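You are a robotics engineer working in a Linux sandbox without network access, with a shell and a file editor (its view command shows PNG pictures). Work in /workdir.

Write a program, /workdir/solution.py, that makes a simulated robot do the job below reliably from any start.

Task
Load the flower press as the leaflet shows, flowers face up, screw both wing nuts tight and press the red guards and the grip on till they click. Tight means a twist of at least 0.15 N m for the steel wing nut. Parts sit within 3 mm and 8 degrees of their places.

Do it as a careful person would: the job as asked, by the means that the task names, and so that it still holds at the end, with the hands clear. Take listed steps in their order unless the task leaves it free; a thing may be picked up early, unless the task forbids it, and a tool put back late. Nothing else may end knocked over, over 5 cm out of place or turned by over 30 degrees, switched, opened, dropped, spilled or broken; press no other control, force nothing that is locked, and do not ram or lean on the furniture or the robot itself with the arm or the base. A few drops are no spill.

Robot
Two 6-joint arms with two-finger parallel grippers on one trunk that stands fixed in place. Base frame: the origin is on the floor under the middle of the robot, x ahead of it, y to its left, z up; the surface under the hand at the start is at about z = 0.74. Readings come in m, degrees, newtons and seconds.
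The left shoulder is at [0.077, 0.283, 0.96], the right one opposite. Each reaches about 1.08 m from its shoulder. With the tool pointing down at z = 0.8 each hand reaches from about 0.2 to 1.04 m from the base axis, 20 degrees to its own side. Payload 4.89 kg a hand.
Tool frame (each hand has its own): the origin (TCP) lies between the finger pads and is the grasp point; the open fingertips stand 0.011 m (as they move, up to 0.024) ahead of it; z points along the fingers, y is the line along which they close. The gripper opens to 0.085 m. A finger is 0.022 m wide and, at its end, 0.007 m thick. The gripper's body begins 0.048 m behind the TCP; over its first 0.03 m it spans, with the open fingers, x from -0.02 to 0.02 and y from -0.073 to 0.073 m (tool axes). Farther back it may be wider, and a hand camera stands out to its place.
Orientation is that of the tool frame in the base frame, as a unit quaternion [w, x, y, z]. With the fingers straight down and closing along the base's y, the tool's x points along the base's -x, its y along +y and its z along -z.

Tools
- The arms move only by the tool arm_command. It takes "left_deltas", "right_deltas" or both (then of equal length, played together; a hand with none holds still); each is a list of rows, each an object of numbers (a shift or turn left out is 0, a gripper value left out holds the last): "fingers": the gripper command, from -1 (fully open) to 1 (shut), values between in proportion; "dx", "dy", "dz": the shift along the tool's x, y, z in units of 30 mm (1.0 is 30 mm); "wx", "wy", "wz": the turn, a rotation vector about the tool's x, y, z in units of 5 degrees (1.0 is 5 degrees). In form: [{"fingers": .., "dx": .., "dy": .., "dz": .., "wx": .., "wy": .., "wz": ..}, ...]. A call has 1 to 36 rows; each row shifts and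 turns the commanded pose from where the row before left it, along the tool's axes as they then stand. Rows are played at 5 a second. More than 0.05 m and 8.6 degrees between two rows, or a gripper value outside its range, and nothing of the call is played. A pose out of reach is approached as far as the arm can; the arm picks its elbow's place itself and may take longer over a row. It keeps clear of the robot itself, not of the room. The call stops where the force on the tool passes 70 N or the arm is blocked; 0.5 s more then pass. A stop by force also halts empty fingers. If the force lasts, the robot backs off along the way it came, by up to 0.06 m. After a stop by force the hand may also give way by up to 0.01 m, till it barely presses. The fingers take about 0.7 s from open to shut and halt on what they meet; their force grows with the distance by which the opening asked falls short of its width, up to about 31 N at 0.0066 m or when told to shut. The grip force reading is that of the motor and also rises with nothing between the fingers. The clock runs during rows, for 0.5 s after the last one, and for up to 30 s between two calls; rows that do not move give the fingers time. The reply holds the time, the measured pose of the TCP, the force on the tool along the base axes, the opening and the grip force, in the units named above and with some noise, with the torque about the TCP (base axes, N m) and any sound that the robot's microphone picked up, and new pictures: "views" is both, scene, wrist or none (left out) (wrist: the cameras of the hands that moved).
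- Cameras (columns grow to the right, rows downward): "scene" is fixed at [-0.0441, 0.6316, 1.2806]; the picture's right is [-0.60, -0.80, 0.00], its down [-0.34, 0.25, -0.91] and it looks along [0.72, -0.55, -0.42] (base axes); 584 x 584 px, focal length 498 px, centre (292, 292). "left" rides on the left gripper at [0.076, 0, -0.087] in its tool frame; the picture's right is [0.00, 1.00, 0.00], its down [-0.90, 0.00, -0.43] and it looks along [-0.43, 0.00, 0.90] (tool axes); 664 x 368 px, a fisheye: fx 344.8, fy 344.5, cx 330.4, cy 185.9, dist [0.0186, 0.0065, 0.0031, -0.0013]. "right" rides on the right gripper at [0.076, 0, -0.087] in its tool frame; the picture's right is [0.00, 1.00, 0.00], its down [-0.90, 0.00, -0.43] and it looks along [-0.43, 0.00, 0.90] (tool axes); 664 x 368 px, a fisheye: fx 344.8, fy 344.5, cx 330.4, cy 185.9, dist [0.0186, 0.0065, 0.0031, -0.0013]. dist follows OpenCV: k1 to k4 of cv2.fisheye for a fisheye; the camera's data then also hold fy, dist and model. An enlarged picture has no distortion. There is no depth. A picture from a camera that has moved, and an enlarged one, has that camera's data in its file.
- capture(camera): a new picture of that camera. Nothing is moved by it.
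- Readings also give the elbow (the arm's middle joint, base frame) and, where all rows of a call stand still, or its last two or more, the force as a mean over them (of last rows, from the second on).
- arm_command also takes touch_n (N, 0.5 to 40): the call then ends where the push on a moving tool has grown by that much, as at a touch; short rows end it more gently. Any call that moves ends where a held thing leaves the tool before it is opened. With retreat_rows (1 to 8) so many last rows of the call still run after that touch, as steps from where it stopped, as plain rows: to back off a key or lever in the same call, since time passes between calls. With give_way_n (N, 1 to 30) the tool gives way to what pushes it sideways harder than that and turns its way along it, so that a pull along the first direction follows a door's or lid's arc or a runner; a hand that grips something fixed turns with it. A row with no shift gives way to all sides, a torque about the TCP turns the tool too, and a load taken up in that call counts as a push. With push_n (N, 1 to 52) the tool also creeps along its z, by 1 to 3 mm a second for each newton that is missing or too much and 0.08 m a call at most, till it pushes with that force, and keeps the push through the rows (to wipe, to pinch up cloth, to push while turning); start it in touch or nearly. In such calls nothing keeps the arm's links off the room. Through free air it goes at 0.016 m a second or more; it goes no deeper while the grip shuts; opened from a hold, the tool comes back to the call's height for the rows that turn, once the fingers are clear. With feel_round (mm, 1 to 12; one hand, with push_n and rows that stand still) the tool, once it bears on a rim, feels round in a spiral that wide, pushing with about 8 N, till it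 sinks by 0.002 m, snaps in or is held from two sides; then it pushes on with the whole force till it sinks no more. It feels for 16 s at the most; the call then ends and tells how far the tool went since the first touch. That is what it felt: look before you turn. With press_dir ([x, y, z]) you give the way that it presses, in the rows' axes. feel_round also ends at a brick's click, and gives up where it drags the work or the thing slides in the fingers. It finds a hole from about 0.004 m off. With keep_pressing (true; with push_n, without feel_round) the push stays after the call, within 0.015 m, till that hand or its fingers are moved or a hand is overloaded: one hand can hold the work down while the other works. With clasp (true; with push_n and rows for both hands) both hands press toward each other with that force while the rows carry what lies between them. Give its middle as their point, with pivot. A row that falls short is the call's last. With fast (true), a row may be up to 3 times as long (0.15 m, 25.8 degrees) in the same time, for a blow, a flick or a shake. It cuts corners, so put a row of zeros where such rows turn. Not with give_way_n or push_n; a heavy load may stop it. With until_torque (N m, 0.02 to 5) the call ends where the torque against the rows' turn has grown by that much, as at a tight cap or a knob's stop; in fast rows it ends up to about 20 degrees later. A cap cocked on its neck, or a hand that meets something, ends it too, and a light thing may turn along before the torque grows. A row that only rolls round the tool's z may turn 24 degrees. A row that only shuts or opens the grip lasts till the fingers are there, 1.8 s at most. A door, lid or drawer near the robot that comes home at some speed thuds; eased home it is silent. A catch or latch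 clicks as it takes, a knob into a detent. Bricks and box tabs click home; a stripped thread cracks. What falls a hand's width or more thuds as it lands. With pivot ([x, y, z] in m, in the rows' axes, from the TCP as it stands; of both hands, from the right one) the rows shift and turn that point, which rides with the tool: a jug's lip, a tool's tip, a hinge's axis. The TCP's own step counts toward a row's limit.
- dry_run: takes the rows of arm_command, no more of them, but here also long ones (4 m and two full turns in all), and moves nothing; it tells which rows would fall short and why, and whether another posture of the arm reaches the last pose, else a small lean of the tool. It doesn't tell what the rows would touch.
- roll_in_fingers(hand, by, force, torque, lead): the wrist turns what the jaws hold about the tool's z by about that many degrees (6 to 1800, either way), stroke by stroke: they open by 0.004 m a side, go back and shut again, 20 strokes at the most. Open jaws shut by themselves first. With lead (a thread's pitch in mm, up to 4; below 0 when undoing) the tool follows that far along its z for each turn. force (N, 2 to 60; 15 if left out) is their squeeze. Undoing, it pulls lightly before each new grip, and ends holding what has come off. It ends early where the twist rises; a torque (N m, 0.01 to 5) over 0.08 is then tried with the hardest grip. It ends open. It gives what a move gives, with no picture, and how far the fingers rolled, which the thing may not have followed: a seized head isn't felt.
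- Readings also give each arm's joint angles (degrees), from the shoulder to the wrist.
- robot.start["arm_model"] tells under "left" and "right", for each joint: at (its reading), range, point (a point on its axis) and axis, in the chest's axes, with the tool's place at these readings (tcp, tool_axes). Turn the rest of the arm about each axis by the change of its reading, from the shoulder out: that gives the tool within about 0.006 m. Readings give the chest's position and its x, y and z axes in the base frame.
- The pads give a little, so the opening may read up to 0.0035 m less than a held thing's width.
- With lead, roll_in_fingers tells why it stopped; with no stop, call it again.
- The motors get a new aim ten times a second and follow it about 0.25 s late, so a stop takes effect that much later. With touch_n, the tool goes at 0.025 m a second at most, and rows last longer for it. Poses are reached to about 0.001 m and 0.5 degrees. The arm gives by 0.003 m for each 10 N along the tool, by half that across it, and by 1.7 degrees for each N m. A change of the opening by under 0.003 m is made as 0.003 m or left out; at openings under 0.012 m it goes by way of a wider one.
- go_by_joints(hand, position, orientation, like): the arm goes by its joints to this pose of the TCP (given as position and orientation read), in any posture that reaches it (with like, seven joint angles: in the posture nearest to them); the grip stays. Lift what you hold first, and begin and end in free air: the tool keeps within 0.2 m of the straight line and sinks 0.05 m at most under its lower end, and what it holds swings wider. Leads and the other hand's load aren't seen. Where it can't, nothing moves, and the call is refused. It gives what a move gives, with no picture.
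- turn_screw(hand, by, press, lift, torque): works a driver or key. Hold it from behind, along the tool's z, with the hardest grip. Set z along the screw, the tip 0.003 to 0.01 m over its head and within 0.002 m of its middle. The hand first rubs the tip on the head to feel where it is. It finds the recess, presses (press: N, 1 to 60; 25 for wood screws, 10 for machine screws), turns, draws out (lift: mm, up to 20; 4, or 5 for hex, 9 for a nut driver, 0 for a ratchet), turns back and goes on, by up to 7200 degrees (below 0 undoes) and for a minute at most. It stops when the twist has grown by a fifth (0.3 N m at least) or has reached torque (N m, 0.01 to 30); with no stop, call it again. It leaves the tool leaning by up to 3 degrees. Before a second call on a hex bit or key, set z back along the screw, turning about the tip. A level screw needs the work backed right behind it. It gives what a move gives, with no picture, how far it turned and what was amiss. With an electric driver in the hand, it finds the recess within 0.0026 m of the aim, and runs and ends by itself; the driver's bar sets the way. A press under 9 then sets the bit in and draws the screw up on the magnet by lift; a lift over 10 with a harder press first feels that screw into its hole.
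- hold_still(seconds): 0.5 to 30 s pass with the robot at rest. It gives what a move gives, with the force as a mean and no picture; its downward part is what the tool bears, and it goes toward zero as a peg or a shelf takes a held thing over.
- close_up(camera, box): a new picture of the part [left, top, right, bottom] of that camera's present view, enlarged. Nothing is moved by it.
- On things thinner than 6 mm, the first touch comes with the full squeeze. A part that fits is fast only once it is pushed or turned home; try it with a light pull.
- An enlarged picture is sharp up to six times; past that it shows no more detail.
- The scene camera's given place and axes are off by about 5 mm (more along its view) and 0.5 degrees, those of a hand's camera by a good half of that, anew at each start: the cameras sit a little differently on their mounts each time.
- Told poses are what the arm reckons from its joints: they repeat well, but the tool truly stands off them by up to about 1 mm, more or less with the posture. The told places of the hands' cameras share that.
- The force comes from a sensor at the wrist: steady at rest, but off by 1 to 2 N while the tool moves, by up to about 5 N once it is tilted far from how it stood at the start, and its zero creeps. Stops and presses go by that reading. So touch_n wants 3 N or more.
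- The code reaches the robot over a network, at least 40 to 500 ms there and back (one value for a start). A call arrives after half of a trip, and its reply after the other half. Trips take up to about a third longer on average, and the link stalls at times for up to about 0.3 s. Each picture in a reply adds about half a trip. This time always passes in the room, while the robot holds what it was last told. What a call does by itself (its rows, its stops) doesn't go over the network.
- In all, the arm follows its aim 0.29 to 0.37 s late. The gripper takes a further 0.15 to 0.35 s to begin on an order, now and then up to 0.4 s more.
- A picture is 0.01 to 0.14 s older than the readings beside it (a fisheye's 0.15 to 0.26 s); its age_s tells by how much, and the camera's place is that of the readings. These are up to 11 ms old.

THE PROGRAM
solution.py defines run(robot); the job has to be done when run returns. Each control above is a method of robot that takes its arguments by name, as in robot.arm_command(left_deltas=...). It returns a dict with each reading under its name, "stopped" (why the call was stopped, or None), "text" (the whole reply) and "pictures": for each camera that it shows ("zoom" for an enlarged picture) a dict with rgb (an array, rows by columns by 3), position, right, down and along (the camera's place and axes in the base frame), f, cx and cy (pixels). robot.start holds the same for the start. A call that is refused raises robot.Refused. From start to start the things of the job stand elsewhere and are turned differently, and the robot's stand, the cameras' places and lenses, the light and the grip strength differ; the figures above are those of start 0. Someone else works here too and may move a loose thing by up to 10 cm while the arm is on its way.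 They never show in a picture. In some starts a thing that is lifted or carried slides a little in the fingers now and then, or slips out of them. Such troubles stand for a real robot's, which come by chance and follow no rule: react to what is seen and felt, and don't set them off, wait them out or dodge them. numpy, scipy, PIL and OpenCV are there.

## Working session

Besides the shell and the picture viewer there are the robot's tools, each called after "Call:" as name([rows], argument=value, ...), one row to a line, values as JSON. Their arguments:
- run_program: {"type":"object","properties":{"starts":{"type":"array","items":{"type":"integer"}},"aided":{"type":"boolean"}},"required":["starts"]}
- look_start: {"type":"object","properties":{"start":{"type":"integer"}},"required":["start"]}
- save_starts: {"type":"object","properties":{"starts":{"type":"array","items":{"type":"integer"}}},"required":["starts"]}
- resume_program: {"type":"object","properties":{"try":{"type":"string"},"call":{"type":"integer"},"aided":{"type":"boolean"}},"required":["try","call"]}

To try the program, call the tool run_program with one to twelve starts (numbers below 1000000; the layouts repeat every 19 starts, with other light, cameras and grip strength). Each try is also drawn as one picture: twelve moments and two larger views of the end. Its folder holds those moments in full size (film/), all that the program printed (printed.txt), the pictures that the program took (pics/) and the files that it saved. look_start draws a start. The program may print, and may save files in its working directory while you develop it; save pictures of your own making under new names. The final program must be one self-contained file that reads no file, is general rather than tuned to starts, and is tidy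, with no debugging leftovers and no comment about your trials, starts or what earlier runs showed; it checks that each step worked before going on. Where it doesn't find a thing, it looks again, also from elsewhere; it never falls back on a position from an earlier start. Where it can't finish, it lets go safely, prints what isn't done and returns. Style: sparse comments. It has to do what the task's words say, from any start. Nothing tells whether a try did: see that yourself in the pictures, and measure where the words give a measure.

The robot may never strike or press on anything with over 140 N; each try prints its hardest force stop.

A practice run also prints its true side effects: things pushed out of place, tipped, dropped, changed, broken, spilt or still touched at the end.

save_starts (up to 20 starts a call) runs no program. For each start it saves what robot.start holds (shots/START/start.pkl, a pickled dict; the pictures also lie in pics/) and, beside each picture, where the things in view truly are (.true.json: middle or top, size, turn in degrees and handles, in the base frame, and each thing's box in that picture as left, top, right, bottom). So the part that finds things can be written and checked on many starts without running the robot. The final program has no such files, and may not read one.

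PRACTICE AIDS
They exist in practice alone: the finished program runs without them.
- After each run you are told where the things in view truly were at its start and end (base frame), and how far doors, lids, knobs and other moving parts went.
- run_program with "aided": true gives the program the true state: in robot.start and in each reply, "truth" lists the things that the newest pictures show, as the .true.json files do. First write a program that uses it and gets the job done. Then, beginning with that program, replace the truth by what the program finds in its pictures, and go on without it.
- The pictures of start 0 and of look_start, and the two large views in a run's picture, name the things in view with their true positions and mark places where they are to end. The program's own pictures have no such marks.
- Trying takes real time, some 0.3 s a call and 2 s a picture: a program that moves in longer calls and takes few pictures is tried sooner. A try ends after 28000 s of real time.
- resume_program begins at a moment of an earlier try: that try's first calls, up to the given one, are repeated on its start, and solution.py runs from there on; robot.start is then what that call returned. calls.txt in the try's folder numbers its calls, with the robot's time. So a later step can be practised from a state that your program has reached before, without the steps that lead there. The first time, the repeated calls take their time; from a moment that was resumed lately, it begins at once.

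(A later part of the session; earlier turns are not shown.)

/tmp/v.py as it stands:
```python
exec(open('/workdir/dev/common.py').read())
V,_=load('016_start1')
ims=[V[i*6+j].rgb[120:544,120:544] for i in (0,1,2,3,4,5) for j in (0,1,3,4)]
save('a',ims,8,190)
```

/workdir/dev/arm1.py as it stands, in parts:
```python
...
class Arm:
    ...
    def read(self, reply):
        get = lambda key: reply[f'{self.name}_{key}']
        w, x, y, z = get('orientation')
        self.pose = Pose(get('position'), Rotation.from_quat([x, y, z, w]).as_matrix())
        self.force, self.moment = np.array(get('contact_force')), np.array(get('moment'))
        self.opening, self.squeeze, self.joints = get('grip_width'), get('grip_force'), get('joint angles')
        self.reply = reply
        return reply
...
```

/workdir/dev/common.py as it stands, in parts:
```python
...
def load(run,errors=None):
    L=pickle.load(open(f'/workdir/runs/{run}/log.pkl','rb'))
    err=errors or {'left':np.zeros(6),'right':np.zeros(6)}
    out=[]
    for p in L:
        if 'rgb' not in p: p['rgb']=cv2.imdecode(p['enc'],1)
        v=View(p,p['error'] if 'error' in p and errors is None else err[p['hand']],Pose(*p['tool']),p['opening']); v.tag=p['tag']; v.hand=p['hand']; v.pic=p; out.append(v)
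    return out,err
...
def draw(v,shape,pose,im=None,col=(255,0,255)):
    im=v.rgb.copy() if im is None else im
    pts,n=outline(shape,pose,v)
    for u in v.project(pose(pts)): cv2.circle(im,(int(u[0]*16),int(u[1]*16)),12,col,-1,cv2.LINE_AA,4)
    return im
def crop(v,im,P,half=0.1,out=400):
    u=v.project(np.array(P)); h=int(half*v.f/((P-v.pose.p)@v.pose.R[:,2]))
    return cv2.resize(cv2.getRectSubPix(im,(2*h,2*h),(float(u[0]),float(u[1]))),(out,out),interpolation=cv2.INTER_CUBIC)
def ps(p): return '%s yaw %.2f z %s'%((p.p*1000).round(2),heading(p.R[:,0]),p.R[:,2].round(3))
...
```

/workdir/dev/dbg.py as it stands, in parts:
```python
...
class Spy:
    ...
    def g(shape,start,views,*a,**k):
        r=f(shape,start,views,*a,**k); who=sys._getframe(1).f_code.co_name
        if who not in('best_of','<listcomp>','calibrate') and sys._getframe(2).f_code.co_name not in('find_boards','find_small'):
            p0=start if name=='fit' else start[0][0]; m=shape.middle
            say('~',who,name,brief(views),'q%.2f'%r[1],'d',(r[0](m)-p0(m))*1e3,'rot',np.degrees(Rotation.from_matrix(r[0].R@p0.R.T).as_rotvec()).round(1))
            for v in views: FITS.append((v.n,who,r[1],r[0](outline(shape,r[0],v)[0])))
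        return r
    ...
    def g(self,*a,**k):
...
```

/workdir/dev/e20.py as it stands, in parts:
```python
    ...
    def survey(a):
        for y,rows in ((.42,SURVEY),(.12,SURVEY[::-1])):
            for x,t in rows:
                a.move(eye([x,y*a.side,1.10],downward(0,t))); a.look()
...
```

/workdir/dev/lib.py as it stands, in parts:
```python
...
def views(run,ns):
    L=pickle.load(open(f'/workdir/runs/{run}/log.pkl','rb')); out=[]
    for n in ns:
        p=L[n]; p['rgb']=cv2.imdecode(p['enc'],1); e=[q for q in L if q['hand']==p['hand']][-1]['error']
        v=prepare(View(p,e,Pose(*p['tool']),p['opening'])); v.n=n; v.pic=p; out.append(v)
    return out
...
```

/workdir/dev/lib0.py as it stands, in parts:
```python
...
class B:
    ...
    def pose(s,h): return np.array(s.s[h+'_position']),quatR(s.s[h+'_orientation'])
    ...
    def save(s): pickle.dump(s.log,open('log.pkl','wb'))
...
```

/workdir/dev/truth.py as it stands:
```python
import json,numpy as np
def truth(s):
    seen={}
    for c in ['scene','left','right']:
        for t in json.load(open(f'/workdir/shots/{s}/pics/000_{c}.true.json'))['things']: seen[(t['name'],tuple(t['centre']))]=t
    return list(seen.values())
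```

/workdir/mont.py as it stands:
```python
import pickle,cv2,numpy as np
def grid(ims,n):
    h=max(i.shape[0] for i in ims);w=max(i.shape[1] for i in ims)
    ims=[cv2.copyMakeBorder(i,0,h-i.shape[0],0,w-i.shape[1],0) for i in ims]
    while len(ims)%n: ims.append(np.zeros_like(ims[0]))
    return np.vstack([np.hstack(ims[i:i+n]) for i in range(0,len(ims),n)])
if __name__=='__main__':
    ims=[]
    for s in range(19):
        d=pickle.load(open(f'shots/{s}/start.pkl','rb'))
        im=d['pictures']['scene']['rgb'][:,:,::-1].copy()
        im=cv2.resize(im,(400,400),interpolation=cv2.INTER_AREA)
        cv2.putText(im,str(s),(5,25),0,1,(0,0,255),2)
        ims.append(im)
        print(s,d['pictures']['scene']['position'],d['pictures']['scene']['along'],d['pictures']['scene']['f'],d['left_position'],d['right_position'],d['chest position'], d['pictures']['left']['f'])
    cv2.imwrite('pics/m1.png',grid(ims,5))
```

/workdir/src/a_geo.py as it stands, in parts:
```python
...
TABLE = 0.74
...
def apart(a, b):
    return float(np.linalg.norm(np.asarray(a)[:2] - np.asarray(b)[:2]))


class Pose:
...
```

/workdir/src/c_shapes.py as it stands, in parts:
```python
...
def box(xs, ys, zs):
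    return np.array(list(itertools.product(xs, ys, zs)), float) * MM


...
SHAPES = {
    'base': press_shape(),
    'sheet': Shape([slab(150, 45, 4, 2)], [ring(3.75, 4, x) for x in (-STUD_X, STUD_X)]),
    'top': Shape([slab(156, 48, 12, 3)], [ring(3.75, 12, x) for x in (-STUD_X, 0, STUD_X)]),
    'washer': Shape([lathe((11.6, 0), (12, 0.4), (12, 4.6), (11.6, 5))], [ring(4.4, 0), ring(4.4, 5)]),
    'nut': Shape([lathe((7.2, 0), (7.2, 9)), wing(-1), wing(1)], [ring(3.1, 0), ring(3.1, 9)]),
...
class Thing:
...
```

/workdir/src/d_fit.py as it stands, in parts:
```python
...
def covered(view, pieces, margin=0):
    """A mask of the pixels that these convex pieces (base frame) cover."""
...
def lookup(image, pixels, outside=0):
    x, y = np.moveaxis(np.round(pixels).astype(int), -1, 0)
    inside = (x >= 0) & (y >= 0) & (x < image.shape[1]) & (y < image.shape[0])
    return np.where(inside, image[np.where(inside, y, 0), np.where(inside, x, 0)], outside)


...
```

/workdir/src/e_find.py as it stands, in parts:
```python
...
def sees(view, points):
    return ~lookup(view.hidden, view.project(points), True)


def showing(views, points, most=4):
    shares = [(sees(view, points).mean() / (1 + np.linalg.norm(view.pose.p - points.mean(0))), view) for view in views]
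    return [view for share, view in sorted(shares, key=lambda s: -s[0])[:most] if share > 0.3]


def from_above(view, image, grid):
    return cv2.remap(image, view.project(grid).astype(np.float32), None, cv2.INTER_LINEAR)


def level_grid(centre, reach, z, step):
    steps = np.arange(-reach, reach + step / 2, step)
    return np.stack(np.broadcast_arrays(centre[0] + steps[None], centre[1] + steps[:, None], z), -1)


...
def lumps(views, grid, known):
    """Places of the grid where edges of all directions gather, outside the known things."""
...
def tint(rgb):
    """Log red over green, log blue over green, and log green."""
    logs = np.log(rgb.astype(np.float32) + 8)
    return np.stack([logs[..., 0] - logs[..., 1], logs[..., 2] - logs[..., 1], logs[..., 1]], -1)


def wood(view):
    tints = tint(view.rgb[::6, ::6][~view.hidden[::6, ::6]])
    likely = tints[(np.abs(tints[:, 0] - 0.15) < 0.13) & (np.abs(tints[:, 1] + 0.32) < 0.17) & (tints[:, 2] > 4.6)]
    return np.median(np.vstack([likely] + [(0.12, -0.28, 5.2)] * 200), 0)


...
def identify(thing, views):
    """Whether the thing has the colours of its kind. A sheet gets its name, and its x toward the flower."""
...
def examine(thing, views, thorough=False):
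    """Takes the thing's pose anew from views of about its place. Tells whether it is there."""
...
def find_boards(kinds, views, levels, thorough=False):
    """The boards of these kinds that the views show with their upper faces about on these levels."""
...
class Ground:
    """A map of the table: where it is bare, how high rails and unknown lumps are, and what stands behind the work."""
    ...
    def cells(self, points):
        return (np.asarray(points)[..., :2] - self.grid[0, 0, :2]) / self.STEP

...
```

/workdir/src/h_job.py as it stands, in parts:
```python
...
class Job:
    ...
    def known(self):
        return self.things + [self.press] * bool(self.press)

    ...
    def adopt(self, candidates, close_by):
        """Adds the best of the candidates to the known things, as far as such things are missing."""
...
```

```bash
cd /workdir; cat dev/lib.py dev/dbg.py dev/e21.py dev/v.py; cat src/b_cam.py
```

```text
exec(open('/workdir/dev/common.py').read())
import multiprocessing as mp, re
cv2.setNumThreads(1); np.set_printoptions(precision=3,suppress=True,linewidth=200)
O=pickle.load(open('/workdir/data/all.pkl','rb'))
NEED={'divider':5,'washer':2,'nut':2,'guard':2,'blank':0}
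def things_of(s):
    out,err=O[s]; T=[]
    for o in sorted(out,key=lambda o:-o['q']):
        if sum(t.name==o['name'] for t in T)<NEED.get(o['name'],1): T.append(Thing(o['kind'],Pose(o['p'],o['R']),o['name'],o['q']))
    return T,err
class Fake:
    start={'pictures':{'left':{},'right':{}}}
    for n,y in (('left',.5),('right',-.5)): start.update({n+'_orientation':[0,0,1,0],n+'_position':[.5,y,1.],n+'_contact_force':[0]*3,n+'_moment':[0]*3,n+'_grip_width':.085})
def views(run,ns):
    L=pickle.load(open(f'/workdir/runs/{run}/log.pkl','rb')); out=[]
    for n in ns:
        p=L[n]; p['rgb']=cv2.imdecode(p['enc'],1); e=[q for q in L if q['hand']==p['hand']][-1]['error']
        v=prepare(View(p,e,Pose(*p['tool']),p['opening'])); v.n=n; v.pic=p; out.append(v)
    return out
def setup(s,V=None):
    T,err=things_of(s); V=V or [v for v in loadf(f'/workdir/data/{s}.pkl',err) if v.tag=='survey']
    j=Job(Fake); j.press=[t for t in T if t.kind=='base'][0]; j.things=[t for t in T if t.kind!='base']
    j.press.pose=Pose([*j.press.pose.p[:2],.74],turn(Z,heading(j.press.pose.R[:,0])))
    for t in j.things:
        tr=min(truth(s),key=lambda r:apart(r['centre'],t.middle))
        if t.kind in ('nut','guard','grip'):
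            a=t.pose.R[:,2]; R=swing(a,Z if t.kind=='guard' else without(a,Z))@t.pose.R
            if t.kind=='nut': R=swing(R[:,0],without(R[:,0],Z))@R
            t.pose=Pose([*t.middle[:2],.74+{'nut':.0072,'guard':.008,'grip':.014}[t.kind]],R)*Pose(-t.shape.middle)
        else:
            if tr['tilt']<1: t.pose=Pose(t.pose.p,swing(t.pose.R[:,2],Z)@t.pose.R)
            t.pose=t.pose.shifted(Z*max(tr['centre'][2]-t.middle[2],.74-t.cloud()[:,2].min()))
    j.ground.survey(V,T); j.V=V
    return j
def mosaic(g,V,rows=(110,345),cols=(0,467),k=1.5):
    acc=np.zeros(g.grid.shape,float); n=np.zeros(g.grid.shape[:2])+1e-6
    for v in V:
        m=sees(v,g.grid); acc+=from_above(v,v.rgb,g.grid)*m[...,None]; n+=m
    im=(acc/n[...,None]).astype(np.uint8); im2=im.copy()
    im2[g.height==g.RAIL]=(255,0,255); im2[g.height==g.LUMP]=(0,0,255); im2[~g.inside]//=2
    return [cv2.resize(np.ascontiguousarray(i.transpose(1,0,2)[::-1,::-1][slice(*rows),slice(*cols)]),None,fx=k,fy=k) for i in (im,im2)]
def desc(m,t):
    if not m: return 'None'
    tool=t.pose*m.grasp.held.inverse(); T=m.place.pose*m.grasp.held.inverse()
    return '%s%.1f/%.0f>%.0f%s'%(m.arm.name[0],m.cost,angle(tool.R[:,2],-Z),angle(T.R[:,2],-Z),'d%d'%m.drop if m.drop>11 else '')


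import pickle,time,sys,traceback,inspect as _inspect
LOG=[]; OUT=open('log.txt','w'); STATE=dict(t=0,calls=0,depth=0); FITS=[]
np.set_printoptions(precision=2,suppress=True,linewidth=250)
def say(*a): print('%6.1f #%d'%(STATE['t'],STATE['calls']),' '*STATE['depth'],*a,file=OUT,flush=True)
def ps(p): return '(%.1f %.1f %.1f y%.1f t%.1f)'%(*(p.p*1000),heading(p.R[:,0]),angle(p.R[:,2],Z))
def tp(p): return '(%.1f %.1f %.1f y%.0f t%.1f)'%(*(p.p*1000),lean_and_yaw(p.R)[1],angle(p.R[:,2],-Z))
def brief(x):
    if isinstance(x,Thing): return '%s%s q%.2f'%(x.name,ps(x.pose),x.quality)
    if isinstance(x,Pose): return ps(x)
    if isinstance(x,Arm): return x.name
    if isinstance(x,Move): return 'Move[%s c%.1f d%.1f drop%d to%s]'%(x.arm.name,x.cost,x.grasp.depth,x.drop,ps(x.place.pose))
    if isinstance(x,Step): return '%s@%d,%.0f'%x
    if isinstance(x,View): return 'v%d'%x.n
    if isinstance(x,(list,tuple)): return '['+','.join(map(brief,x))+']' if len(x)<9 else '[%d]'%len(x)
    if isinstance(x,float): return '%.3f'%x
    return '' if callable(x) else str(x)
class Spy:
    def __init__(s,r): s.r=r; s.start=r.start; s.Refused=r.Refused
    def __getattr__(s,n):
        def f(**k):
            r=getattr(s.r,n)(**k); STATE['calls']+=1; STATE['t']=r.get('time',STATE['t']); STATE['truth']=r.get('truth',None)
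            extra=[l[:150] for l in r['text'].split('\n') if l and not l.startswith(('left','right','chest','time','truth'))] if n=='arm_command' else []
            STATE['snaps']=STATE.get('snaps',0)+sum('snap' in l or 'click' in l for l in r['text'].split('\n') if l.startswith('heard'))
            if extra or 'push_n' in k or 'until_torque' in k:
                h='left' if 'left_deltas' in k else 'right'
                say('.',h[0],{a:b for a,b in k.items() if 'deltas' not in a and a!='press_dir'},np.round(np.array(r[h+'_position'])*1e3,1),'F',r[h+'_contact_force'],'M',r[h+'_moment'],'w',r[h+'_grip_width'],*extra)
            return r
        return f
_look=Arm.look
def _dlook(self,*a,**k):
    v=_look(self,*a,**k); v.n=len(LOG)
    LOG.append(dict(position=v.told.p,right=v.told.R[:,0],down=v.told.R[:,1],along=v.told.R[:,2],f=v.f,cx=v.centre[0],cy=v.centre[1],
        enc=cv2.imencode('.jpg',v.rgb,[1,94,cv2.IMWRITE_JPEG_SAMPLING_FACTOR,cv2.IMWRITE_JPEG_SAMPLING_FACTOR_444])[1],tag=sys._getframe(1).f_code.co_name,hand=self.name,tool=(v.tool.p,v.tool.R),opening=v.opening,error=self.camera_error.copy(),time=self.reply['time'],truth=STATE.get('truth')))
    return v
Arm.look=_dlook
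def _mark(name):
    f=globals()[name]
    def g(shape,start,views,*a,**k):
        r=f(shape,start,views,*a,**k); who=sys._getframe(1).f_code.co_name
        if who not in('best_of','<listcomp>','calibrate') and sys._getframe(2).f_code.co_name not in('find_boards','find_small'):
            p0=start if name=='fit' else start[0][0]; m=shape.middle
            say('~',who,name,brief(views),'q%.2f'%r[1],'d',(r[0](m)-p0(m))*1e3,'rot',np.degrees(Rotation.from_matrix(r[0].R@p0.R.T).as_rotvec()).round(1))
            for v in views: FITS.append((v.n,who,r[1],r[0](outline(shape,r[0],v)[0])))
        return r
    globals()[name]=g
_mark('fit'); _mark('best_of')
def _wrap(cls,name,enter=True):
    f=getattr(cls,name)
    def g(self,*a,**k):
        if enter: say('>',name,*map(brief,a))
        STATE['depth']+=1
        try: r=f(self,*a,**k)
        except Exception as e:
            STATE['depth']-=1; say('!',name,repr(e)); raise
        STATE['depth']-=1
        if name=='take': say('= took',brief(a[1].arm.load),'tool',tp(a[1].arm.pose),'w',a[1].arm.opening)
        elif name=='release': say('= release',brief(r),'rel',ps(STATE['job'].press.pose.inverse()*r.pose),'tool',tp(a[0].pose))
        elif name=='calibrate': say('= cal',a[0].camera_error)
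        elif name in('look_around','search'): say('= things',*['\n      '+brief(t) for t in self.known()] if name=='look_around' else '','missing',dict(self.missing()))
        elif name=='see_press': say('= press',ps(self.press.pose))
        elif name=='inspect': say('= inspect',r,brief(a[0]))
        elif r is not None or not enter: say('=',name,brief(r))
        return r
    setattr(cls,name,g)
for n in('look_around','search','look_for_lost','calibrate','clear_round','drag','shove','take','set_down','put_on','recover','load','tighten','press_home','withdraw'): _wrap(Job,n)
for n in('inspect','see_part','see_press','release','detour','nearer_press','hemmed_in'): _wrap(Job,n,False)
_init=Job.__init__
def _dinit(self,robot): _init(self,robot); STATE['job']=self
Job.__init__=_dinit
_run=run
def run(robot):
    t0=time.time()
    try: _run(Spy(robot))
    except Exception: traceback.print_exc(); say(traceback.format_exc())
    finally:
        pickle.dump(LOG,open('log.pkl','wb')); pickle.dump(FITS,open('fits.pkl','wb'))
        print('END t=%.0f calls=%d pics=%d real=%.0f mem=%d left=%d snaps=%d'%(STATE['t'],STATE['calls'],len(LOG),time.time()-t0,__import__('resource').getrusage(0).ru_maxrss//1024,len(STATE['job'].todo),STATE.get('snaps',0)))
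exec(open('/workdir/dev/lib.py').read())
from PIL import Image
def job(s):
    j=setup(s); a,b=mosaic(j.ground,j.V,rows=(90,345),k=0.9)
    return b
if __name__=='__main__':
    S=list(map(int,sys.argv[1:])); R=mp.Pool(2).map(job,S,1)
    while len(R)%3: R.append(R[0]*0)
    Image.fromarray(np.vstack([np.hstack(R[i:i+3]) for i in range(0,len(R),3)])).save('/workdir/pics/m.png')
exec(open('/workdir/dev/common.py').read())
# usage: v.py run n1 n2 ...   (draws the logged fits on these views)
run=sys.argv[1]; ns=list(map(int,sys.argv[2:]))
L=pickle.load(open(f'/workdir/runs/{run}/log.pkl','rb')); F=pickle.load(open(f'/workdir/runs/{run}/fits.pkl','rb')); ims=[]
for n in ns:
    p=L[n]; p['rgb']=cv2.imdecode(p['enc'],1); v=View(p,p['error'],Pose(*p['tool']),p['opening']); im=v.rgb.copy()
    for k,(m,who,q,pts) in enumerate([f for f in F if f[0]==n]):
        for u in v.project(pts)[::2]: cv2.circle(im,(int(u[0]*16),int(u[1]*16)),16,[(255,0,255),(0,255,255),(0,255,0)][k%3],-1,cv2.LINE_AA,4)
    im=cv2.resize(im,(420,420),interpolation=cv2.INTER_AREA); cv2.putText(im,'%d %s'%(n,p['tag']),(4,14),0,.5,(255,255,0),1); ims.append(im)
    print(n,p['tag'],p['hand'],(p['tool'][0]*1e3).round(1),'lean %.0f'%angle(p['tool'][1][:,2],-Z),[(t['name'][-8:],t['centre'],t['yaw'],t['tilt']) for t in (p['truth'] or []) if any(w in t['name'] for w in __import__('os').environ.get('T','zzz').split(','))])
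save('v',ims,min(3,len(ims)))


# ---------------------------------------------------------------- cameras

CAMERA_MOUNT = Pose([0.076, 0, -0.087], np.array([[0, 1, 0], [-0.9025, 0, -0.4308], [-0.4308, 0, 0.9025]]).T)


class View:
    def __init__(self, picture, error, tool=None, opening=None):
        axes = np.array([picture[k] for k in ('right', 'down', 'along')], float).T
        self.told = Pose(picture['position'], Rotation.from_matrix(axes).as_matrix())
        self.tool, self.opening, self.error = tool, opening, error
        self.correct()
        self.rgb = picture['rgb']
        self.f = picture['f']
        self.centre = np.array([picture['cx'], picture['cy']])
        self.dist = picture.get('dist')

    def correct(self):
        self.pose = self.told.nudged(self.error)

    def project(self, points):
        q = (points - self.pose.p) @ self.pose.R
        if self.dist is None:
            return self.centre + self.f * q[..., :2] / np.maximum(q[..., 2:], 1e-6)
        t = np.arctan2(np.linalg.norm(q[..., :2], axis=-1, keepdims=True), q[..., 2:])
        bend = 1 + sum(k * t ** (2 * i + 2) for i, k in enumerate(self.dist))
        return self.centre + self.f * t * bend * unit(q[..., :2])

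    def rays(self, pixels):
        q = (np.asarray(pixels, float) - self.centre) / self.f
        return np.concatenate([q, np.ones_like(q[..., :1])], -1) @ self.pose.R.T

    def on_level(self, pixels, z):
        rays, eye = self.rays(pixels), self.pose.p
        return eye + rays * (z - eye[2]) / rays[..., 2:]
```

```bash
cd /workdir; cat dev/common.py; grep -n -A26 "= things" runs/048_start18/log.txt | head -50; grep -n "search\|inspect\|look_for" runs/048_start18/log.txt | tail -50
```

```text
import sys,pickle,glob,time
sys.path.insert(0,'/workdir')
from mont import grid
for f in sorted(glob.glob('/workdir/src/[a-h]_*.py')): exec(compile(open(f).read(),f,'exec'))
def load(run,errors=None):
    L=pickle.load(open(f'/workdir/runs/{run}/log.pkl','rb'))
    err=errors or {'left':np.zeros(6),'right':np.zeros(6)}
    out=[]
    for p in L:
        if 'rgb' not in p: p['rgb']=cv2.imdecode(p['enc'],1)
        v=View(p,p['error'] if 'error' in p and errors is None else err[p['hand']],Pose(*p['tool']),p['opening']); v.tag=p['tag']; v.hand=p['hand']; v.pic=p; out.append(v)
    return out,err
def save(name,ims,n=1,w=None):
    if w: ims=[cv2.resize(i,None,fx=w/i.shape[1],fy=w/i.shape[1],interpolation=cv2.INTER_AREA) for i in ims]
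    cv2.imwrite(f'/workdir/pics/{name}.png',grid([np.ascontiguousarray(i[:,:,::-1]) for i in ims],n))
def draw(v,shape,pose,im=None,col=(255,0,255)):
    im=v.rgb.copy() if im is None else im
    pts,n=outline(shape,pose,v)
    for u in v.project(pose(pts)): cv2.circle(im,(int(u[0]*16),int(u[1]*16)),12,col,-1,cv2.LINE_AA,4)
    return im
def crop(v,im,P,half=0.1,out=400):
    u=v.project(np.array(P)); h=int(half*v.f/((P-v.pose.p)@v.pose.R[:,2]))
    return cv2.resize(cv2.getRectSubPix(im,(2*h,2*h),(float(u[0]),float(u[1]))),(out,out),interpolation=cv2.INTER_CUBIC)
def ps(p): return '%s yaw %.2f z %s'%((p.p*1000).round(2),heading(p.R[:,0]),p.R[:,2].round(3))
def loadf(path,errors=None):
    L=pickle.load(open(path,'rb')); out=[]
    for p in L:
        p['rgb']=cv2.imdecode(p['enc'],1)
        v=View(p,p['error'] if errors is None else errors[p['hand']],Pose(*p['tool']),p['opening']); v.tag=p['tag']; v.hand=p['hand']; v.pic=p; out.append(prepare(v))
    return out

sys.path.insert(0,'/workdir/dev')
from truth import truth
7: 125.3 #62   = things missing {'guard': 1}
8: 125.3 #62  = things 
9-      purple(680.0 -401.3 750.3 y10.0 t1.0) q0.92 
10-      blue(670.6 -237.4 750.3 y-1.2 t0.2) q0.90 
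11-      top(665.8 -79.4 750.1 y-1.2 t1.0) q0.90 
12-      pink(681.0 -310.3 750.3 y-3.0 t1.1) q0.89 
13-      yellow(671.4 -156.4 750.2 y6.0 t3.1) q0.86 
14-      divider(699.6 412.6 751.2 y2.2 t4.9) q0.84 
15-      divider(687.0 339.3 750.1 y1.9 t2.6) q0.83 
16-      divider(766.9 187.3 748.3 y-1.0 t7.0) q0.80 
17-      divider(704.7 501.4 750.2 y163.6 t0.2) q0.80 
18-      divider(656.1 264.7 751.6 y1.7 t4.5) q0.79 
19-      washer(553.4 326.2 741.2 y1.8 t6.0) q0.86 
20-      washer(545.8 466.1 743.0 y-3.4 t14.5) q0.80 
21-      guard(579.3 381.3 740.3 y-0.0 t2.5) q0.79 
22-      grip(602.4 71.3 754.7 y79.4 t90.7) q0.69 
23-      nut(560.9 -319.3 750.5 y44.5 t101.0) q0.67 
24-      nut(576.4 117.6 747.8 y-109.0 t89.3) q0.66 
25-      base(736.2 49.0 740.3 y41.8 t0.2) q0.83 missing {'guard': 1}
26- 168.2 #67   ~ examine best_of [v30,v31] q0.70 d [-0.17 -0.2  -1.17] rot [-8.8  2.3  1.4]
27- 168.2 #67  = inspect True nut(576.3 117.6 747.2 y-107.5 t89.9) q0.70
28- 168.2 #67  > shove nut(576.3 117.6 747.2 y-107.5 t89.9) q0.70
29- 175.0 #70   . l {'touch_n': 4} [537.2 120.2 777. ] F [-0.1, 0.5, -0.6] M [-0.06, -0.01, -0.01] w 0.0 stopped in row 8 (left hand): the force on the tool changed by as much as was asked; the commanded pose now lies on the row's line, as far along as th
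30- 183.8 #73  STAGE expect [0.61 0.12 0.75]
31- 183.8 #73  > look_for_lost
32- 203.9 #82   > search [v32,v33,v34,v35] [14,36,60,95]
33- 215.6 #86     ~ examine best_of [v36,v37] q0.72 d [ 0.31 -0.12 -0.63] rot [-1.   0.2 -0.3]
34- 215.6 #86    = inspect True nut(575.2 117.9 747.2 y-107.6 t89.6) q0.72
35: 215.6 #86   = things missing {'guard': 1}
36- 224.0 #90   ~ examine best_of [v38,v39] q0.70 d [-0.25  0.49 -0.49] rot [2.6 0.7 0. ]
37- 224.0 #90  = inspect True guard(578.9 382.2 740.0 y-0.1 t0.3) q0.70
38- 224.0 #90  > shove guard(578.9 382.2 740.0 y-0.1 t0.3) q0.70
39- 240.6 #95  STAGE expect [0.59 0.42 0.75]
40- 240.6 #95  > look_for_lost
41- 261.2 #104   > search [v40,v41,v42,v43] [14]
42- 271.2 #108     ~ examine best_of [v44,v45] q0.70 d [-0.27 -0.36 -0.77] rot [-1.1  1.2  0. ]
43- 271.2 #108    = inspect True guard(587.8 416.2 740.0 y-0.0 t0.2) q0.70
44: 271.2 #108   = things missing {'guard': 1}
45- 281.1 #112   ~ examine best_of [v46,v47] q0.68 d [-0.68 -0.13 -0.21] rot [-0.   0.1 -0.2]
46- 281.1 #112  = inspect True grip(601.8 71.2 754.5 y79.2 t90.8) q0.68
47- 281.1 #112  > shove grip(601.8 71.2 754.5 y79.2 t90.8) q0.68
48- 297.6 #117  STAGE expect [0.63 0.11 0.75]
49- 297.6 #117  > look_for_lost
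50- 317.7 #126   > search [v48,v49,v50,v51] [14,36,60,95]
51- 329.1 #130     ~ examine best_of [v52,v53] q0.70 d [-0.31 -0.04 -0.42] rot [-0.1 -0.2 -0. ]
52- 329.1 #130    = inspect True grip(608.9 106.7 754.1 y78.8 t90.2) q0.70
53: 329.1 #130   = things missing {'guard': 1}
54- 329.1 #130  > load divider@0,16
55- 343.9 #134    ~ examine best_of [v54,v55] q0.79 d [-0.23 -0.37 -1.74] rot [ 4.6 -0.2 -0.5]
56- 343.9 #134   = inspect True divider(766.7 187.1 746.5 y-1.1 t4.8) q0.79
6: 125.3 #62   > search [14] [] False
27: 168.2 #67  = inspect True nut(576.3 117.6 747.2 y-107.5 t89.9) q0.70
31: 183.8 #73  > look_for_lost
32: 203.9 #82   > search [v32,v33,v34,v35] [14,36,60,95]
34: 215.6 #86    = inspect True nut(575.2 117.9 747.2 y-107.6 t89.6) q0.72
37: 224.0 #90  = inspect True guard(578.9 382.2 740.0 y-0.1 t0.3) q0.70
40: 240.6 #95  > look_for_lost
41: 261.2 #104   > search [v40,v41,v42,v43] [14]
43: 271.2 #108    = inspect True guard(587.8 416.2 740.0 y-0.0 t0.2) q0.70
46: 281.1 #112  = inspect True grip(601.8 71.2 754.5 y79.2 t90.8) q0.68
49: 297.6 #117  > look_for_lost
50: 317.7 #126   > search [v48,v49,v50,v51] [14,36,60,95]
52: 329.1 #130    = inspect True grip(608.9 106.7 754.1 y78.8 t90.2) q0.70
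56: 343.9 #134   = inspect True divider(766.7 187.1 746.5 y-1.1 t4.8) q0.79
75: 393.9 #159   = inspect True pink(680.7 -310.3 750.0 y-3.0 t0.3) q0.87
93: 448.0 #183   = inspect True divider(656.3 264.9 750.9 y1.8 t4.7) q0.82
111: 498.3 #207   = inspect True yellow(671.4 -156.2 750.5 y6.0 t0.2) q0.86
129: 548.0 #230   = inspect True divider(686.8 339.4 749.9 y1.9 t0.4) q0.82
147: 599.2 #256   = inspect True blue(670.3 -237.5 750.5 y-1.2 t0.2) q0.92
165: 650.9 #282   = inspect True divider(704.7 501.7 749.8 y163.4 t0.4) q0.83
174: 671.0 #292   = inspect True divider(699.4 412.6 751.1 y2.2 t5.2) q0.78
183: 691.4 #302   = inspect True divider(704.6 501.7 749.3 y163.3 t0.6) q0.82
201: 741.5 #326   = inspect True purple(679.9 -401.2 750.6 y10.0 t0.1) q0.91
219: 790.7 #350   = inspect True divider(699.4 412.6 751.2 y2.2 t5.1) q0.78
238: 844.4 #376   = inspect True top(665.9 -79.1 750.1 y-1.1 t1.0) q0.85
256: 895.4 #403   = inspect True washer(553.7 326.4 740.1 y1.7 t0.6) q0.74
275: 939.9 #427   = inspect True washer(546.0 466.0 748.1 y-0.2 t1.9) q0.76
294: 983.1 #450   = inspect True nut(574.9 117.7 747.2 y-107.5 t90.3) q0.72
307:1017.5 #466   = inspect True nut(623.5 55.0 740.4 y-29.8 t0.5) q0.71
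352:1337.5 #568   = inspect True nut(560.9 -319.3 747.7 y44.2 t91.3) q0.70
365:1371.0 #584   = inspect True nut(578.3 -135.6 740.7 y89.3 t0.7) q0.65
373:1396.6 #593   = inspect False nut(562.2 -144.0 755.6 y63.1 t114.6) q0.16
374:1396.6 #593   > look_for_lost
375:1417.7 #601    > search [v167,v168,v169,v170] [14]
377:1433.4 #605     = inspect True nut(612.3 -190.8 740.4 y89.1 t0.6) q0.65
380:1442.6 #609   = inspect True nut(612.3 -190.7 740.2 y89.1 t0.7) q0.66
422:1759.2 #706   = inspect True guard(587.8 416.0 740.0 y-0.0 t0.2) q0.70
451:1865.2 #770   > search [14] [14,50]
453:1920.8 #800   > search [14] [14,50]
455:1975.1 #830   > search [14] [14,50]
457:2030.8 #860   > search [14] [14,50]
459:2087.7 #890   > search [14] [14,50]
461:2140.9 #920   > search [14] [14,50]
```

```bash
cd /workdir; cat > dev/s1.py <<'E'
exec(open('/workdir/dev/lib.py').read())
from PIL import Image
run=sys.argv[1]
L=pickle.load(open(f'/workdir/runs/{run}/log.pkl','rb'))
print([(i,p['tag']) for i,p in enumerate(L) if p['tag']=='survey'])
ns=[i for i,p in enumerate(L) if p['tag']=='survey']
a,b=int(sys.argv[2]),int(sys.argv[3])
V=views(run,ns[a:b]); g=Ground(); g.grid=level_grid((0.75,0),0.7,TABLE+0.009,0.001)
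acc=np.zeros(g.grid.shape,float); n=np.zeros(g.grid.shape[:2])+1e-6
for v in V:
    m=sees(v,g.grid); acc+=from_above(v,v.rgb,g.grid)*m[...,None]; n+=m
im=(acc/n[...,None]).astype(np.uint8).transpose(1,0,2)[::-1,::-1][350:1000]
im=np.ascontiguousarray(im)
for y in np.arange(-.6,.61,.1): cv2.putText(im,'%.1f'%y,(int(700-y*1000)-10,12),0,.4,(0,0,255))
for x in np.arange(.5,1.1,.1): cv2.putText(im,'%.1f'%x,(0,int(700-(x-.75)*1000)-350+4),0,.4,(0,0,255))
Image.fromarray(im).save('/workdir/pics/m.png')
E
OMP_NUM_THREADS=1 python3 dev/s1.py 048_start18 0 14
```

```text
[(0, 'survey'), (1, 'survey'), (2, 'survey'), (3, 'survey'), (4, 'survey'), (5, 'survey'), (6, 'survey'), (15, 'survey'), (16, 'survey'), (17, 'survey'), (18, 'survey'), (19, 'survey'), (20, 'survey'), (21, 'survey'), (192, 'survey'), (193, 'survey'), (194, 'survey'), (195, 'survey'), (196, 'survey'), (197, 'survey'), (198, 'survey'), (199, 'survey'), (200, 'survey'), (201, 'survey'), (202, 'survey'), (203, 'survey'), (204, 'survey'), (205, 'survey'), (206, 'survey'), (207, 'survey'), (208, 'survey'), (209, 'survey'), (210, 'survey'), (211, 'survey'), (212, 'survey'), (213, 'survey'), (214, 'survey'), (215, 'survey'), (216, 'survey'), (217, 'survey'), (218, 'survey'), (219, 'survey'), (220, 'survey'), (221, 'survey'), (222, 'survey'), (223, 'survey'), (224, 'survey'), (225, 'survey'), (226, 'survey'), (227, 'survey'), (228, 'survey'), (229, 'survey'), (230, 'survey'), (231, 'survey'), (232, 'survey'), (233, 'survey'), (234, 'survey'), (235, 'survey'), (236, 'survey'), (237, 'survey'), (238, 'survey'), (239, 'survey'), (240, 'survey'), (241, 'survey'), (242, 'survey'), (243, 'survey'), (244, 'survey'), (245, 'survey'), (246, 'survey'), (247, 'survey'), (248, 'survey'), (249, 'survey'), (250, 'survey'), (251, 'survey'),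 (252, 'survey'), (253, 'survey'), (254, 'survey'), (255, 'survey'), (256, 'survey'), (257, 'survey'), (258, 'survey'), (259, 'survey'), (260, 'survey'), (261, 'survey'), (262, 'survey'), (263, 'survey'), (264, 'survey'), (265, 'survey'), (266, 'survey'), (267, 'survey'), (268, 'survey'), (269, 'survey'), (270, 'survey'), (271, 'survey'), (272, 'survey'), (273, 'survey'), (274, 'survey'), (275, 'survey')]
```

View /workdir/pics/m.png

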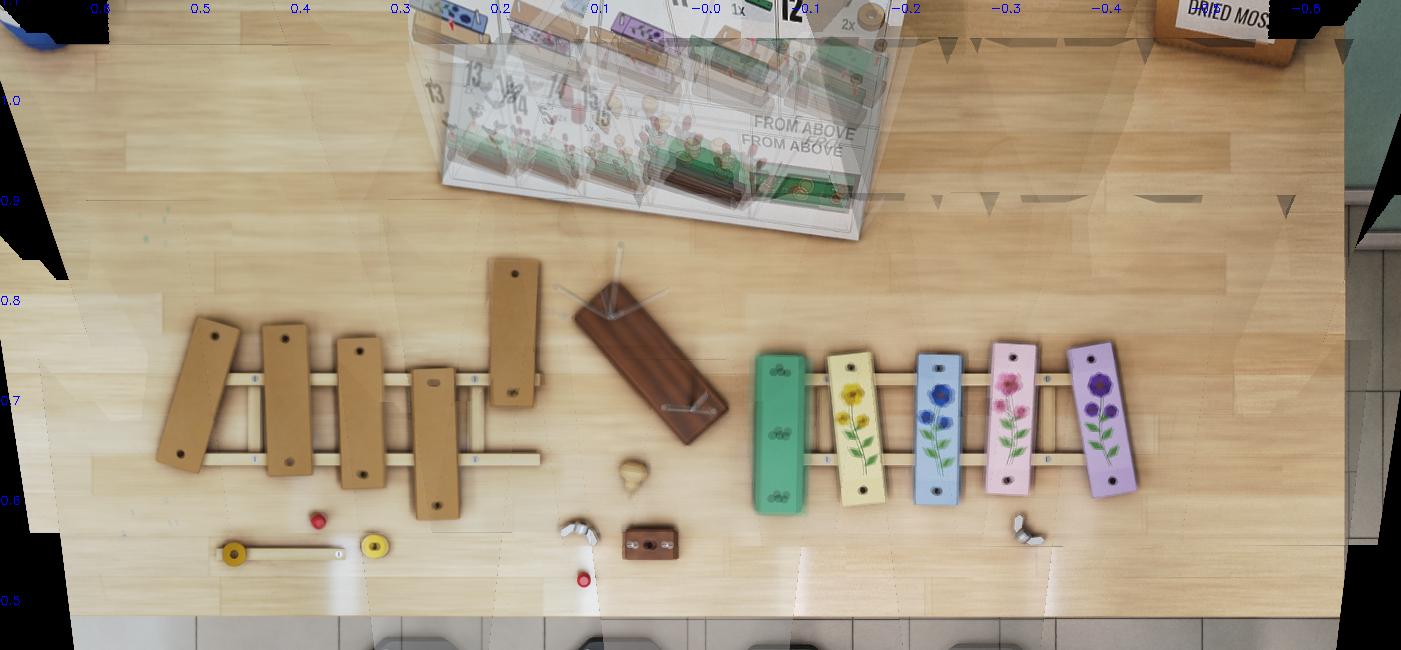

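```bash
cd /workdir; cat > dev/s2.py <<'E'
exec(open('/workdir/dev/lib.py').read())
# usage: s2.py run layout a b kind x y
run,s=sys.argv[1],int(sys.argv[2]); a,b=int(sys.argv[3]),int(sys.argv[4]); kind=sys.argv[5]; P=np.array([float(sys.argv[6]),float(sys.argv[7]),.749])
L=pickle.load(open(f'/workdir/runs/{run}/log.pkl','rb'))
ns=[i for i,p in enumerate(L) if p['tag']=='survey']
V0=views(run,ns[:14]); V=views(run,ns[a:b]) if a else V0
j=Job(Fake); j.press=find_boards(['base'],V0,[TABLE+.014])[0]; j.adopt(find_boards(['sheet','top'],V0,[TABLE+.014]),False); j.ground.survey(V0,j.known())
spots=lumps(V,level_grid((0.75,0),0.68,TABLE+0.009,0.002),j.known())
print(len(spots),[(i,p,bool(lookup(j.ground.table,j.ground.cells(p)))) for i,p in enumerate(spots) if apart(p,P)<.025])
spots=[p for p in spots if lookup(j.ground.table,j.ground.cells(p))]
print(len(spots),[(i,p) for i,p in enumerate(spots) if apart(p,P)<.025])
for spot in [p for p in spots if apart(p,P)<.025]+[P]:
    thing=Thing(kind,Pose(spot+Z*0.005*(kind=='grip')-SHAPES[kind].middle)); seeing=showing(V,spot+box((-15,15),(-15,15),(0,)),3)
    r=examine(thing,seeing); print(spot,[v.n for v in seeing],r,thing.quality,ps(thing.pose),identify(thing,seeing))
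    for view in seeing:
        inside=covered(view,[thing.pose(piece) for piece in thing.shape.pieces])&~view.hidden
        inside=cv2.erode(inside.view(np.uint8),np.ones((3,3)))>0
        print('   ',view.n,inside.sum(),np.median(tint(view.rgb[inside][::3]),0)-wood(view) if inside.sum() else None)
save('v',[crop(v,v.rgb,P,.05,300) for v in seeing]+[crop(v,draw(v,thing.shape,thing.pose),P,.05,300) for v in seeing],len(seeing))
E
OMP_NUM_THREADS=1 python3 dev/s2.py 048_start18 18 0 14 guard .52 .118
```

```text
81 [(38, array([0.522, 0.116, 0.749]), False)]
23 []
[0.52  0.118 0.749] [6] True 0.8054933607393744 [520.42 117.09 741.83] yaw -0.03 z [ 0.036 -0.033  0.999] True
    6 377 [ 0.753  0.316 -0.812]
```

```bash
cd /workdir; grep -n -A20 "= things $" runs/048_start16/log.txt | head -30; OMP_NUM_THREADS=1 python3 dev/s1.py 048_start16 0 14 >/dev/null; cp pics/m.png pics/m16.png;  grep -n -A20 "= things $" runs/048_start1/log.txt | head -30; tail -50 runs/048_start1/log.txt | cut -c1-220; OMP_NUM_THREADS=1 python3 dev/s1.py 048_start1 14 28 | cut -c1-600
```

```text
8: 149.6 #62  = things 
9-      purple(667.9 -454.5 748.5 y1.0 t6.5) q0.93 
10-      blue(705.4 -277.7 750.0 y1.8 t0.4) q0.92 
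11-      pink(722.0 -365.2 749.9 y-1.2 t0.5) q0.91 
12-      yellow(728.6 -211.9 751.1 y-1.0 t4.4) q0.88 
13-      divider(732.9 356.1 750.1 y176.0 t2.0) q0.85 
14-      divider(730.1 211.1 750.1 y0.9 t1.1) q0.84 
15-      divider(810.1 462.4 745.8 y149.6 t13.7) q0.83 
16-      top(713.6 -154.8 750.1 y-1.0 t0.2) q0.82 
17-      divider(727.1 281.0 749.5 y1.0 t0.3) q0.78 
18-      divider(730.0 136.0 750.0 y5.7 t2.3) q0.76 
19-      washer(597.7 353.9 747.9 y-0.5 t7.5) q0.77 
20-      washer(595.2 399.6 747.4 y0.2 t5.6) q0.74 
21-      guard(644.8 462.8 740.2 y0.0 t2.0) q0.68 
22-      nut(613.5 -232.6 748.0 y165.3 t95.0) q0.62 
23-      base(734.6 6.6 740.8 y156.7 t0.5) q0.71 missing {'nut': 1, 'guard': 1, 'grip': 1}
24- 189.2 #66   ~ examine best_of [v30,v31] q0.69 d [-0.27  0.18 -0.32] rot [ 5.7 -1.6 -0.3]
25- 189.2 #66  = inspect True nut(613.2 -232.5 747.2 y165.0 t89.1) q0.69
26- 189.2 #66  > shove nut(613.2 -232.5 747.2 y165.0 t89.1) q0.69
27- 202.1 #70   . r {'touch_n': 5} [ 611.2 -234.7  767.8] F [0.7, -0.7, 0.8] M [0.07, 0.12, 0.0] w 0.0 stopped in row 14 (right hand): the force on the tool changed by as much as was asked; the commanded pose now lies on the row's line, as far along as 
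28- 203.5 #71  STAGE expect [ 0.64 -0.19  0.75]
8: 119.6 #62  = things 
9-      pink(779.2 -361.0 750.5 y-3.0 t1.1) q0.90 
10-      blue(761.6 -279.0 750.0 y1.9 t1.1) q0.90 
11-      purple(777.8 -461.1 751.7 y21.3 t2.4) q0.90 
12-      yellow(765.3 -188.3 750.5 y-12.6 t1.5) q0.89 
13-      top(877.6 -143.4 746.5 y137.7 t5.2) q0.87 
14-      divider(761.5 358.2 750.5 y176.6 t2.3) q0.86 
15-      divider(799.0 448.6 750.9 y168.6 t0.6) q0.85 
16-      divider(793.0 219.1 750.8 y0.2 t3.0) q0.83 
17-      divider(796.5 130.6 749.6 y177.7 t1.3) q0.81 
18-      divider(765.8 282.3 750.2 y-0.4 t0.2) q0.80 
19-      washer(642.5 435.3 747.2 y-0.7 t38.7) q0.83 
20-      washer(629.5 330.7 744.3 y-2.1 t19.1) q0.75 
21-      nut(654.6 -418.1 747.2 y-74.0 t87.1) q0.72 
22-      nut(639.1 -171.5 747.3 y57.5 t90.4) q0.72 
23-      guard(765.6 -70.6 740.3 y0.0 t2.3) q0.71 
24-      guard(653.2 253.4 740.3 y0.1 t2.8) q0.71 
25-      grip(606.2 -335.1 753.5 y112.1 t88.8) q0.59 
26-      base(795.3 18.2 740.4 y167.3 t0.3) q0.81 missing {}
27- 157.2 #66   ~ examine best_of [v30,v31] q0.72 d [-0.23  0.15  0.36] rot [-0.6 -0.6  0.1]
28- 157.2 #66  = inspect True nut(638.8 -171.3 747.5 y57.6 t89.6) q0.72
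1268.1 #616    ~ see_load fit [v208] q0.74 d [ 0.32 -0.65  0.26] rot [ 1.5 -3.4  1.2]
1268.1 #616    ~ fit_press fit [v208] q0.87 d [ 0.08  0.22 -0.14] rot [ 0.  -0.   0.2]
1269.4 #618    ~ see_load fit [v209] q0.87 d [ 0.34 -0.24  0.81] rot [-2.4  0.5  1.1]
1277.2 #622    . r {'touch_n': 3} [846.   16.4 844.2] F [-0.9, -0.4, 0.7] M [0.04, -0.11, 0.01] w 0.0374 stopped in row 11 (right hand): the force on the tool changed by as much as was asked; the commanded pose now lies 
1282.8 #623    . r {'push_n': 4} [845.6  16.7 844.2] F [-1.2, -0.2, 4.9] M [0.03, -0.12, 0.01] w 0.0374
1284.5 #624    = release nut(844.4 16.3 816.2 y136.8 t0.0) q0.69 rel (-60.5 -0.1 76.4 y-30.2 t0.0) tool (844.2 16.2 844.1 y-135 t3.5)
1284.5 #624  = load False
1284.5 #624  > load nut@-61,76
1294.8 #629     ~ fit_press fit [v210,v211] q0.54 d [0.46 0.21 0.11] rot [ 0.  -0.   0.1]
1294.8 #629    = press (785.9 30.0 740.1 y167.1 t0.0)
1294.8 #629    ~ see_part best_of [v210,v211] q0.71 d [-0.21 -0.41 -0.88] rot [  0.2   0.7 176.9]
1294.8 #629   = see_part nut(-60.9 0.5 75.1 y-33.1 t0.0) q0.71
1294.8 #629  = load True
1294.8 #629  > tighten nut@-61,76 0
1317.0 #637   ~ fit_press fit [v212] q0.76 d [ 0.17  0.12 -0.03] rot [0. 0. 0.]
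1332.5 #642   . r {'until_torque': 0.25} [846.   16.9 837.7] F [-0.5, -0.1, 0.0] M [0.03, -0.11, 0.02] w 0.0184
1348.4 #646   . r {'until_torque': 0.25} [845.9  17.1 837.8] F [-0.3, -0.3, -0.7] M [0.01, -0.07, 0.02] w 0.0184
1364.7 #650   . r {'until_torque': 0.25} [846.2  16.6 838. ] F [-0.8, -0.5, -0.8] M [0.05, -0.11, 0.02] w 0.0187
1381.1 #654   . r {'until_torque': 0.25} [846.1  16.9 838.2] F [-0.8, -0.8, -1.0] M [0.12, -0.14, 0.03] w 0.018
1397.4 #658   . r {'until_torque': 0.25} [845.9  16.9 837.8] F [-0.6, -0.5, -0.6] M [0.08, -0.09, 0.01] w 0.0184
1413.8 #662   . r {'until_torque': 0.25} [846.3  16.9 838.3] F [-0.9, -0.4, -0.9] M [0.05, -0.13, 0.01] w 0.0184
1430.0 #666   . r {'until_torque': 0.25} [846.2  16.7 837.8] F [-0.5, -0.8, -1.0] M [0.09, -0.12, 0.02] w 0.0187
1446.5 #670   . r {'until_torque': 0.25} [846.1  16.7 838.1] F [0.0, -0.2, -0.9] M [0.03, -0.09, 0.03] w 0.018
1462.9 #674   . r {'until_torque': 0.25} [846.3  16.7 838. ] F [-0.7, -0.4, -0.6] M [0.01, -0.11, 0.03] w 0.018
1479.2 #678   . r {'until_torque': 0.25} [846.3  16.6 837.7] F [-0.4, -0.3, -0.7] M [0.03, -0.08, 0.03] w 0.0184
1495.3 #682   . r {'until_torque': 0.25} [846.1  16.8 838. ] F [-0.8, -0.7, -0.7] M [0.06, -0.13, 0.01] w 0.0184
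1511.5 #686   . r {'until_torque': 0.25} [845.9  17.2 837.7] F [-0.5, -0.5, -0.7] M [0.07, -0.11, 0.05] w 0.018
1527.8 #690   . r {'until_torque': 0.25} [846.   16.8 837.8] F [-0.4, -0.7, -0.3] M [0.04, -0.1, 0.02] w 0.0184
1538.8 #694   . r {'until_torque': 0.25} [845.4  16.8 838. ] F [-4.1, -1.8, 0.0] M [0.01, -0.12, 0.4] w 0.0191 stopped in row 10 (right hand): the torque grew by the amount asked; the commanded pose is now the measured o
1557.4 #704     ~ fit_press fit [v213,v214] q0.80 d [ 0.28 -1.15  0.15] rot [ 0. -0. -2.]
1557.4 #704    = press (786.3 29.0 740.1 y165.1 t0.0)
1557.4 #704    ~ see_part best_of [v213,v214] q0.61 d [ 0.33  0.32 -0.3 ] rot [  0.8   1.6 123.7]
1557.4 #704   = see_part nut(-61.0 0.3 68.3 y123.7 t0.0) q0.61
1557.4 #704  = tighten True
1557.4 #704  > load nut@61,76
1601.7 #734   > search [14] [14,50]
1601.7 #734   = things missing {'nut': 1}
1656.3 #764   > search [14] [14,50]
1656.3 #764   = things missing {'nut': 1}
1712.8 #795   > search [14] [14,50]
1712.8 #795   = things missing {'nut': 1}
1768.7 #825   > search [14] [14,50]
1768.7 #825   = things missing {'nut': 1}
1824.4 #855   > search [14] [14,50]
1824.4 #855   = things missing {'nut': 1}
1878.2 #885   > search [14] [14,50]
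1878.2 #885   = things missing {'nut': 1}
1878.2 #885  ! load GiveUp('no nut can be found')
1878.2 #885  > withdraw
1878.2 #885   > recover
[(0, 'survey'), (1, 'survey'), (2, 'survey'), (3, 'survey'), (4, 'survey'), (5, 'survey'), (6, 'survey'), (15, 'survey'), (16, 'survey'), (17, 'survey'), (18, 'survey'), (19, 'survey'), (20, 'survey'), (21, 'survey'), (52, 'survey'), (53, 'survey'), (54, 'survey'), (55, 'survey'), (56, 'survey'), (57, 'survey'), (58, 'survey'), (59, 'survey'), (60, 'survey'), (61, 'survey'), (62, 'survey'), (63, 'survey'), (64, 'survey'), (65, 'survey'), (187, 'survey'), (188, 'survey'), (189, 'survey'), (190, 'survey'), (191, 'survey'), (192, 'survey'), (193, 'survey'), (194, 'survey'), (195, 'survey'), (196,
```

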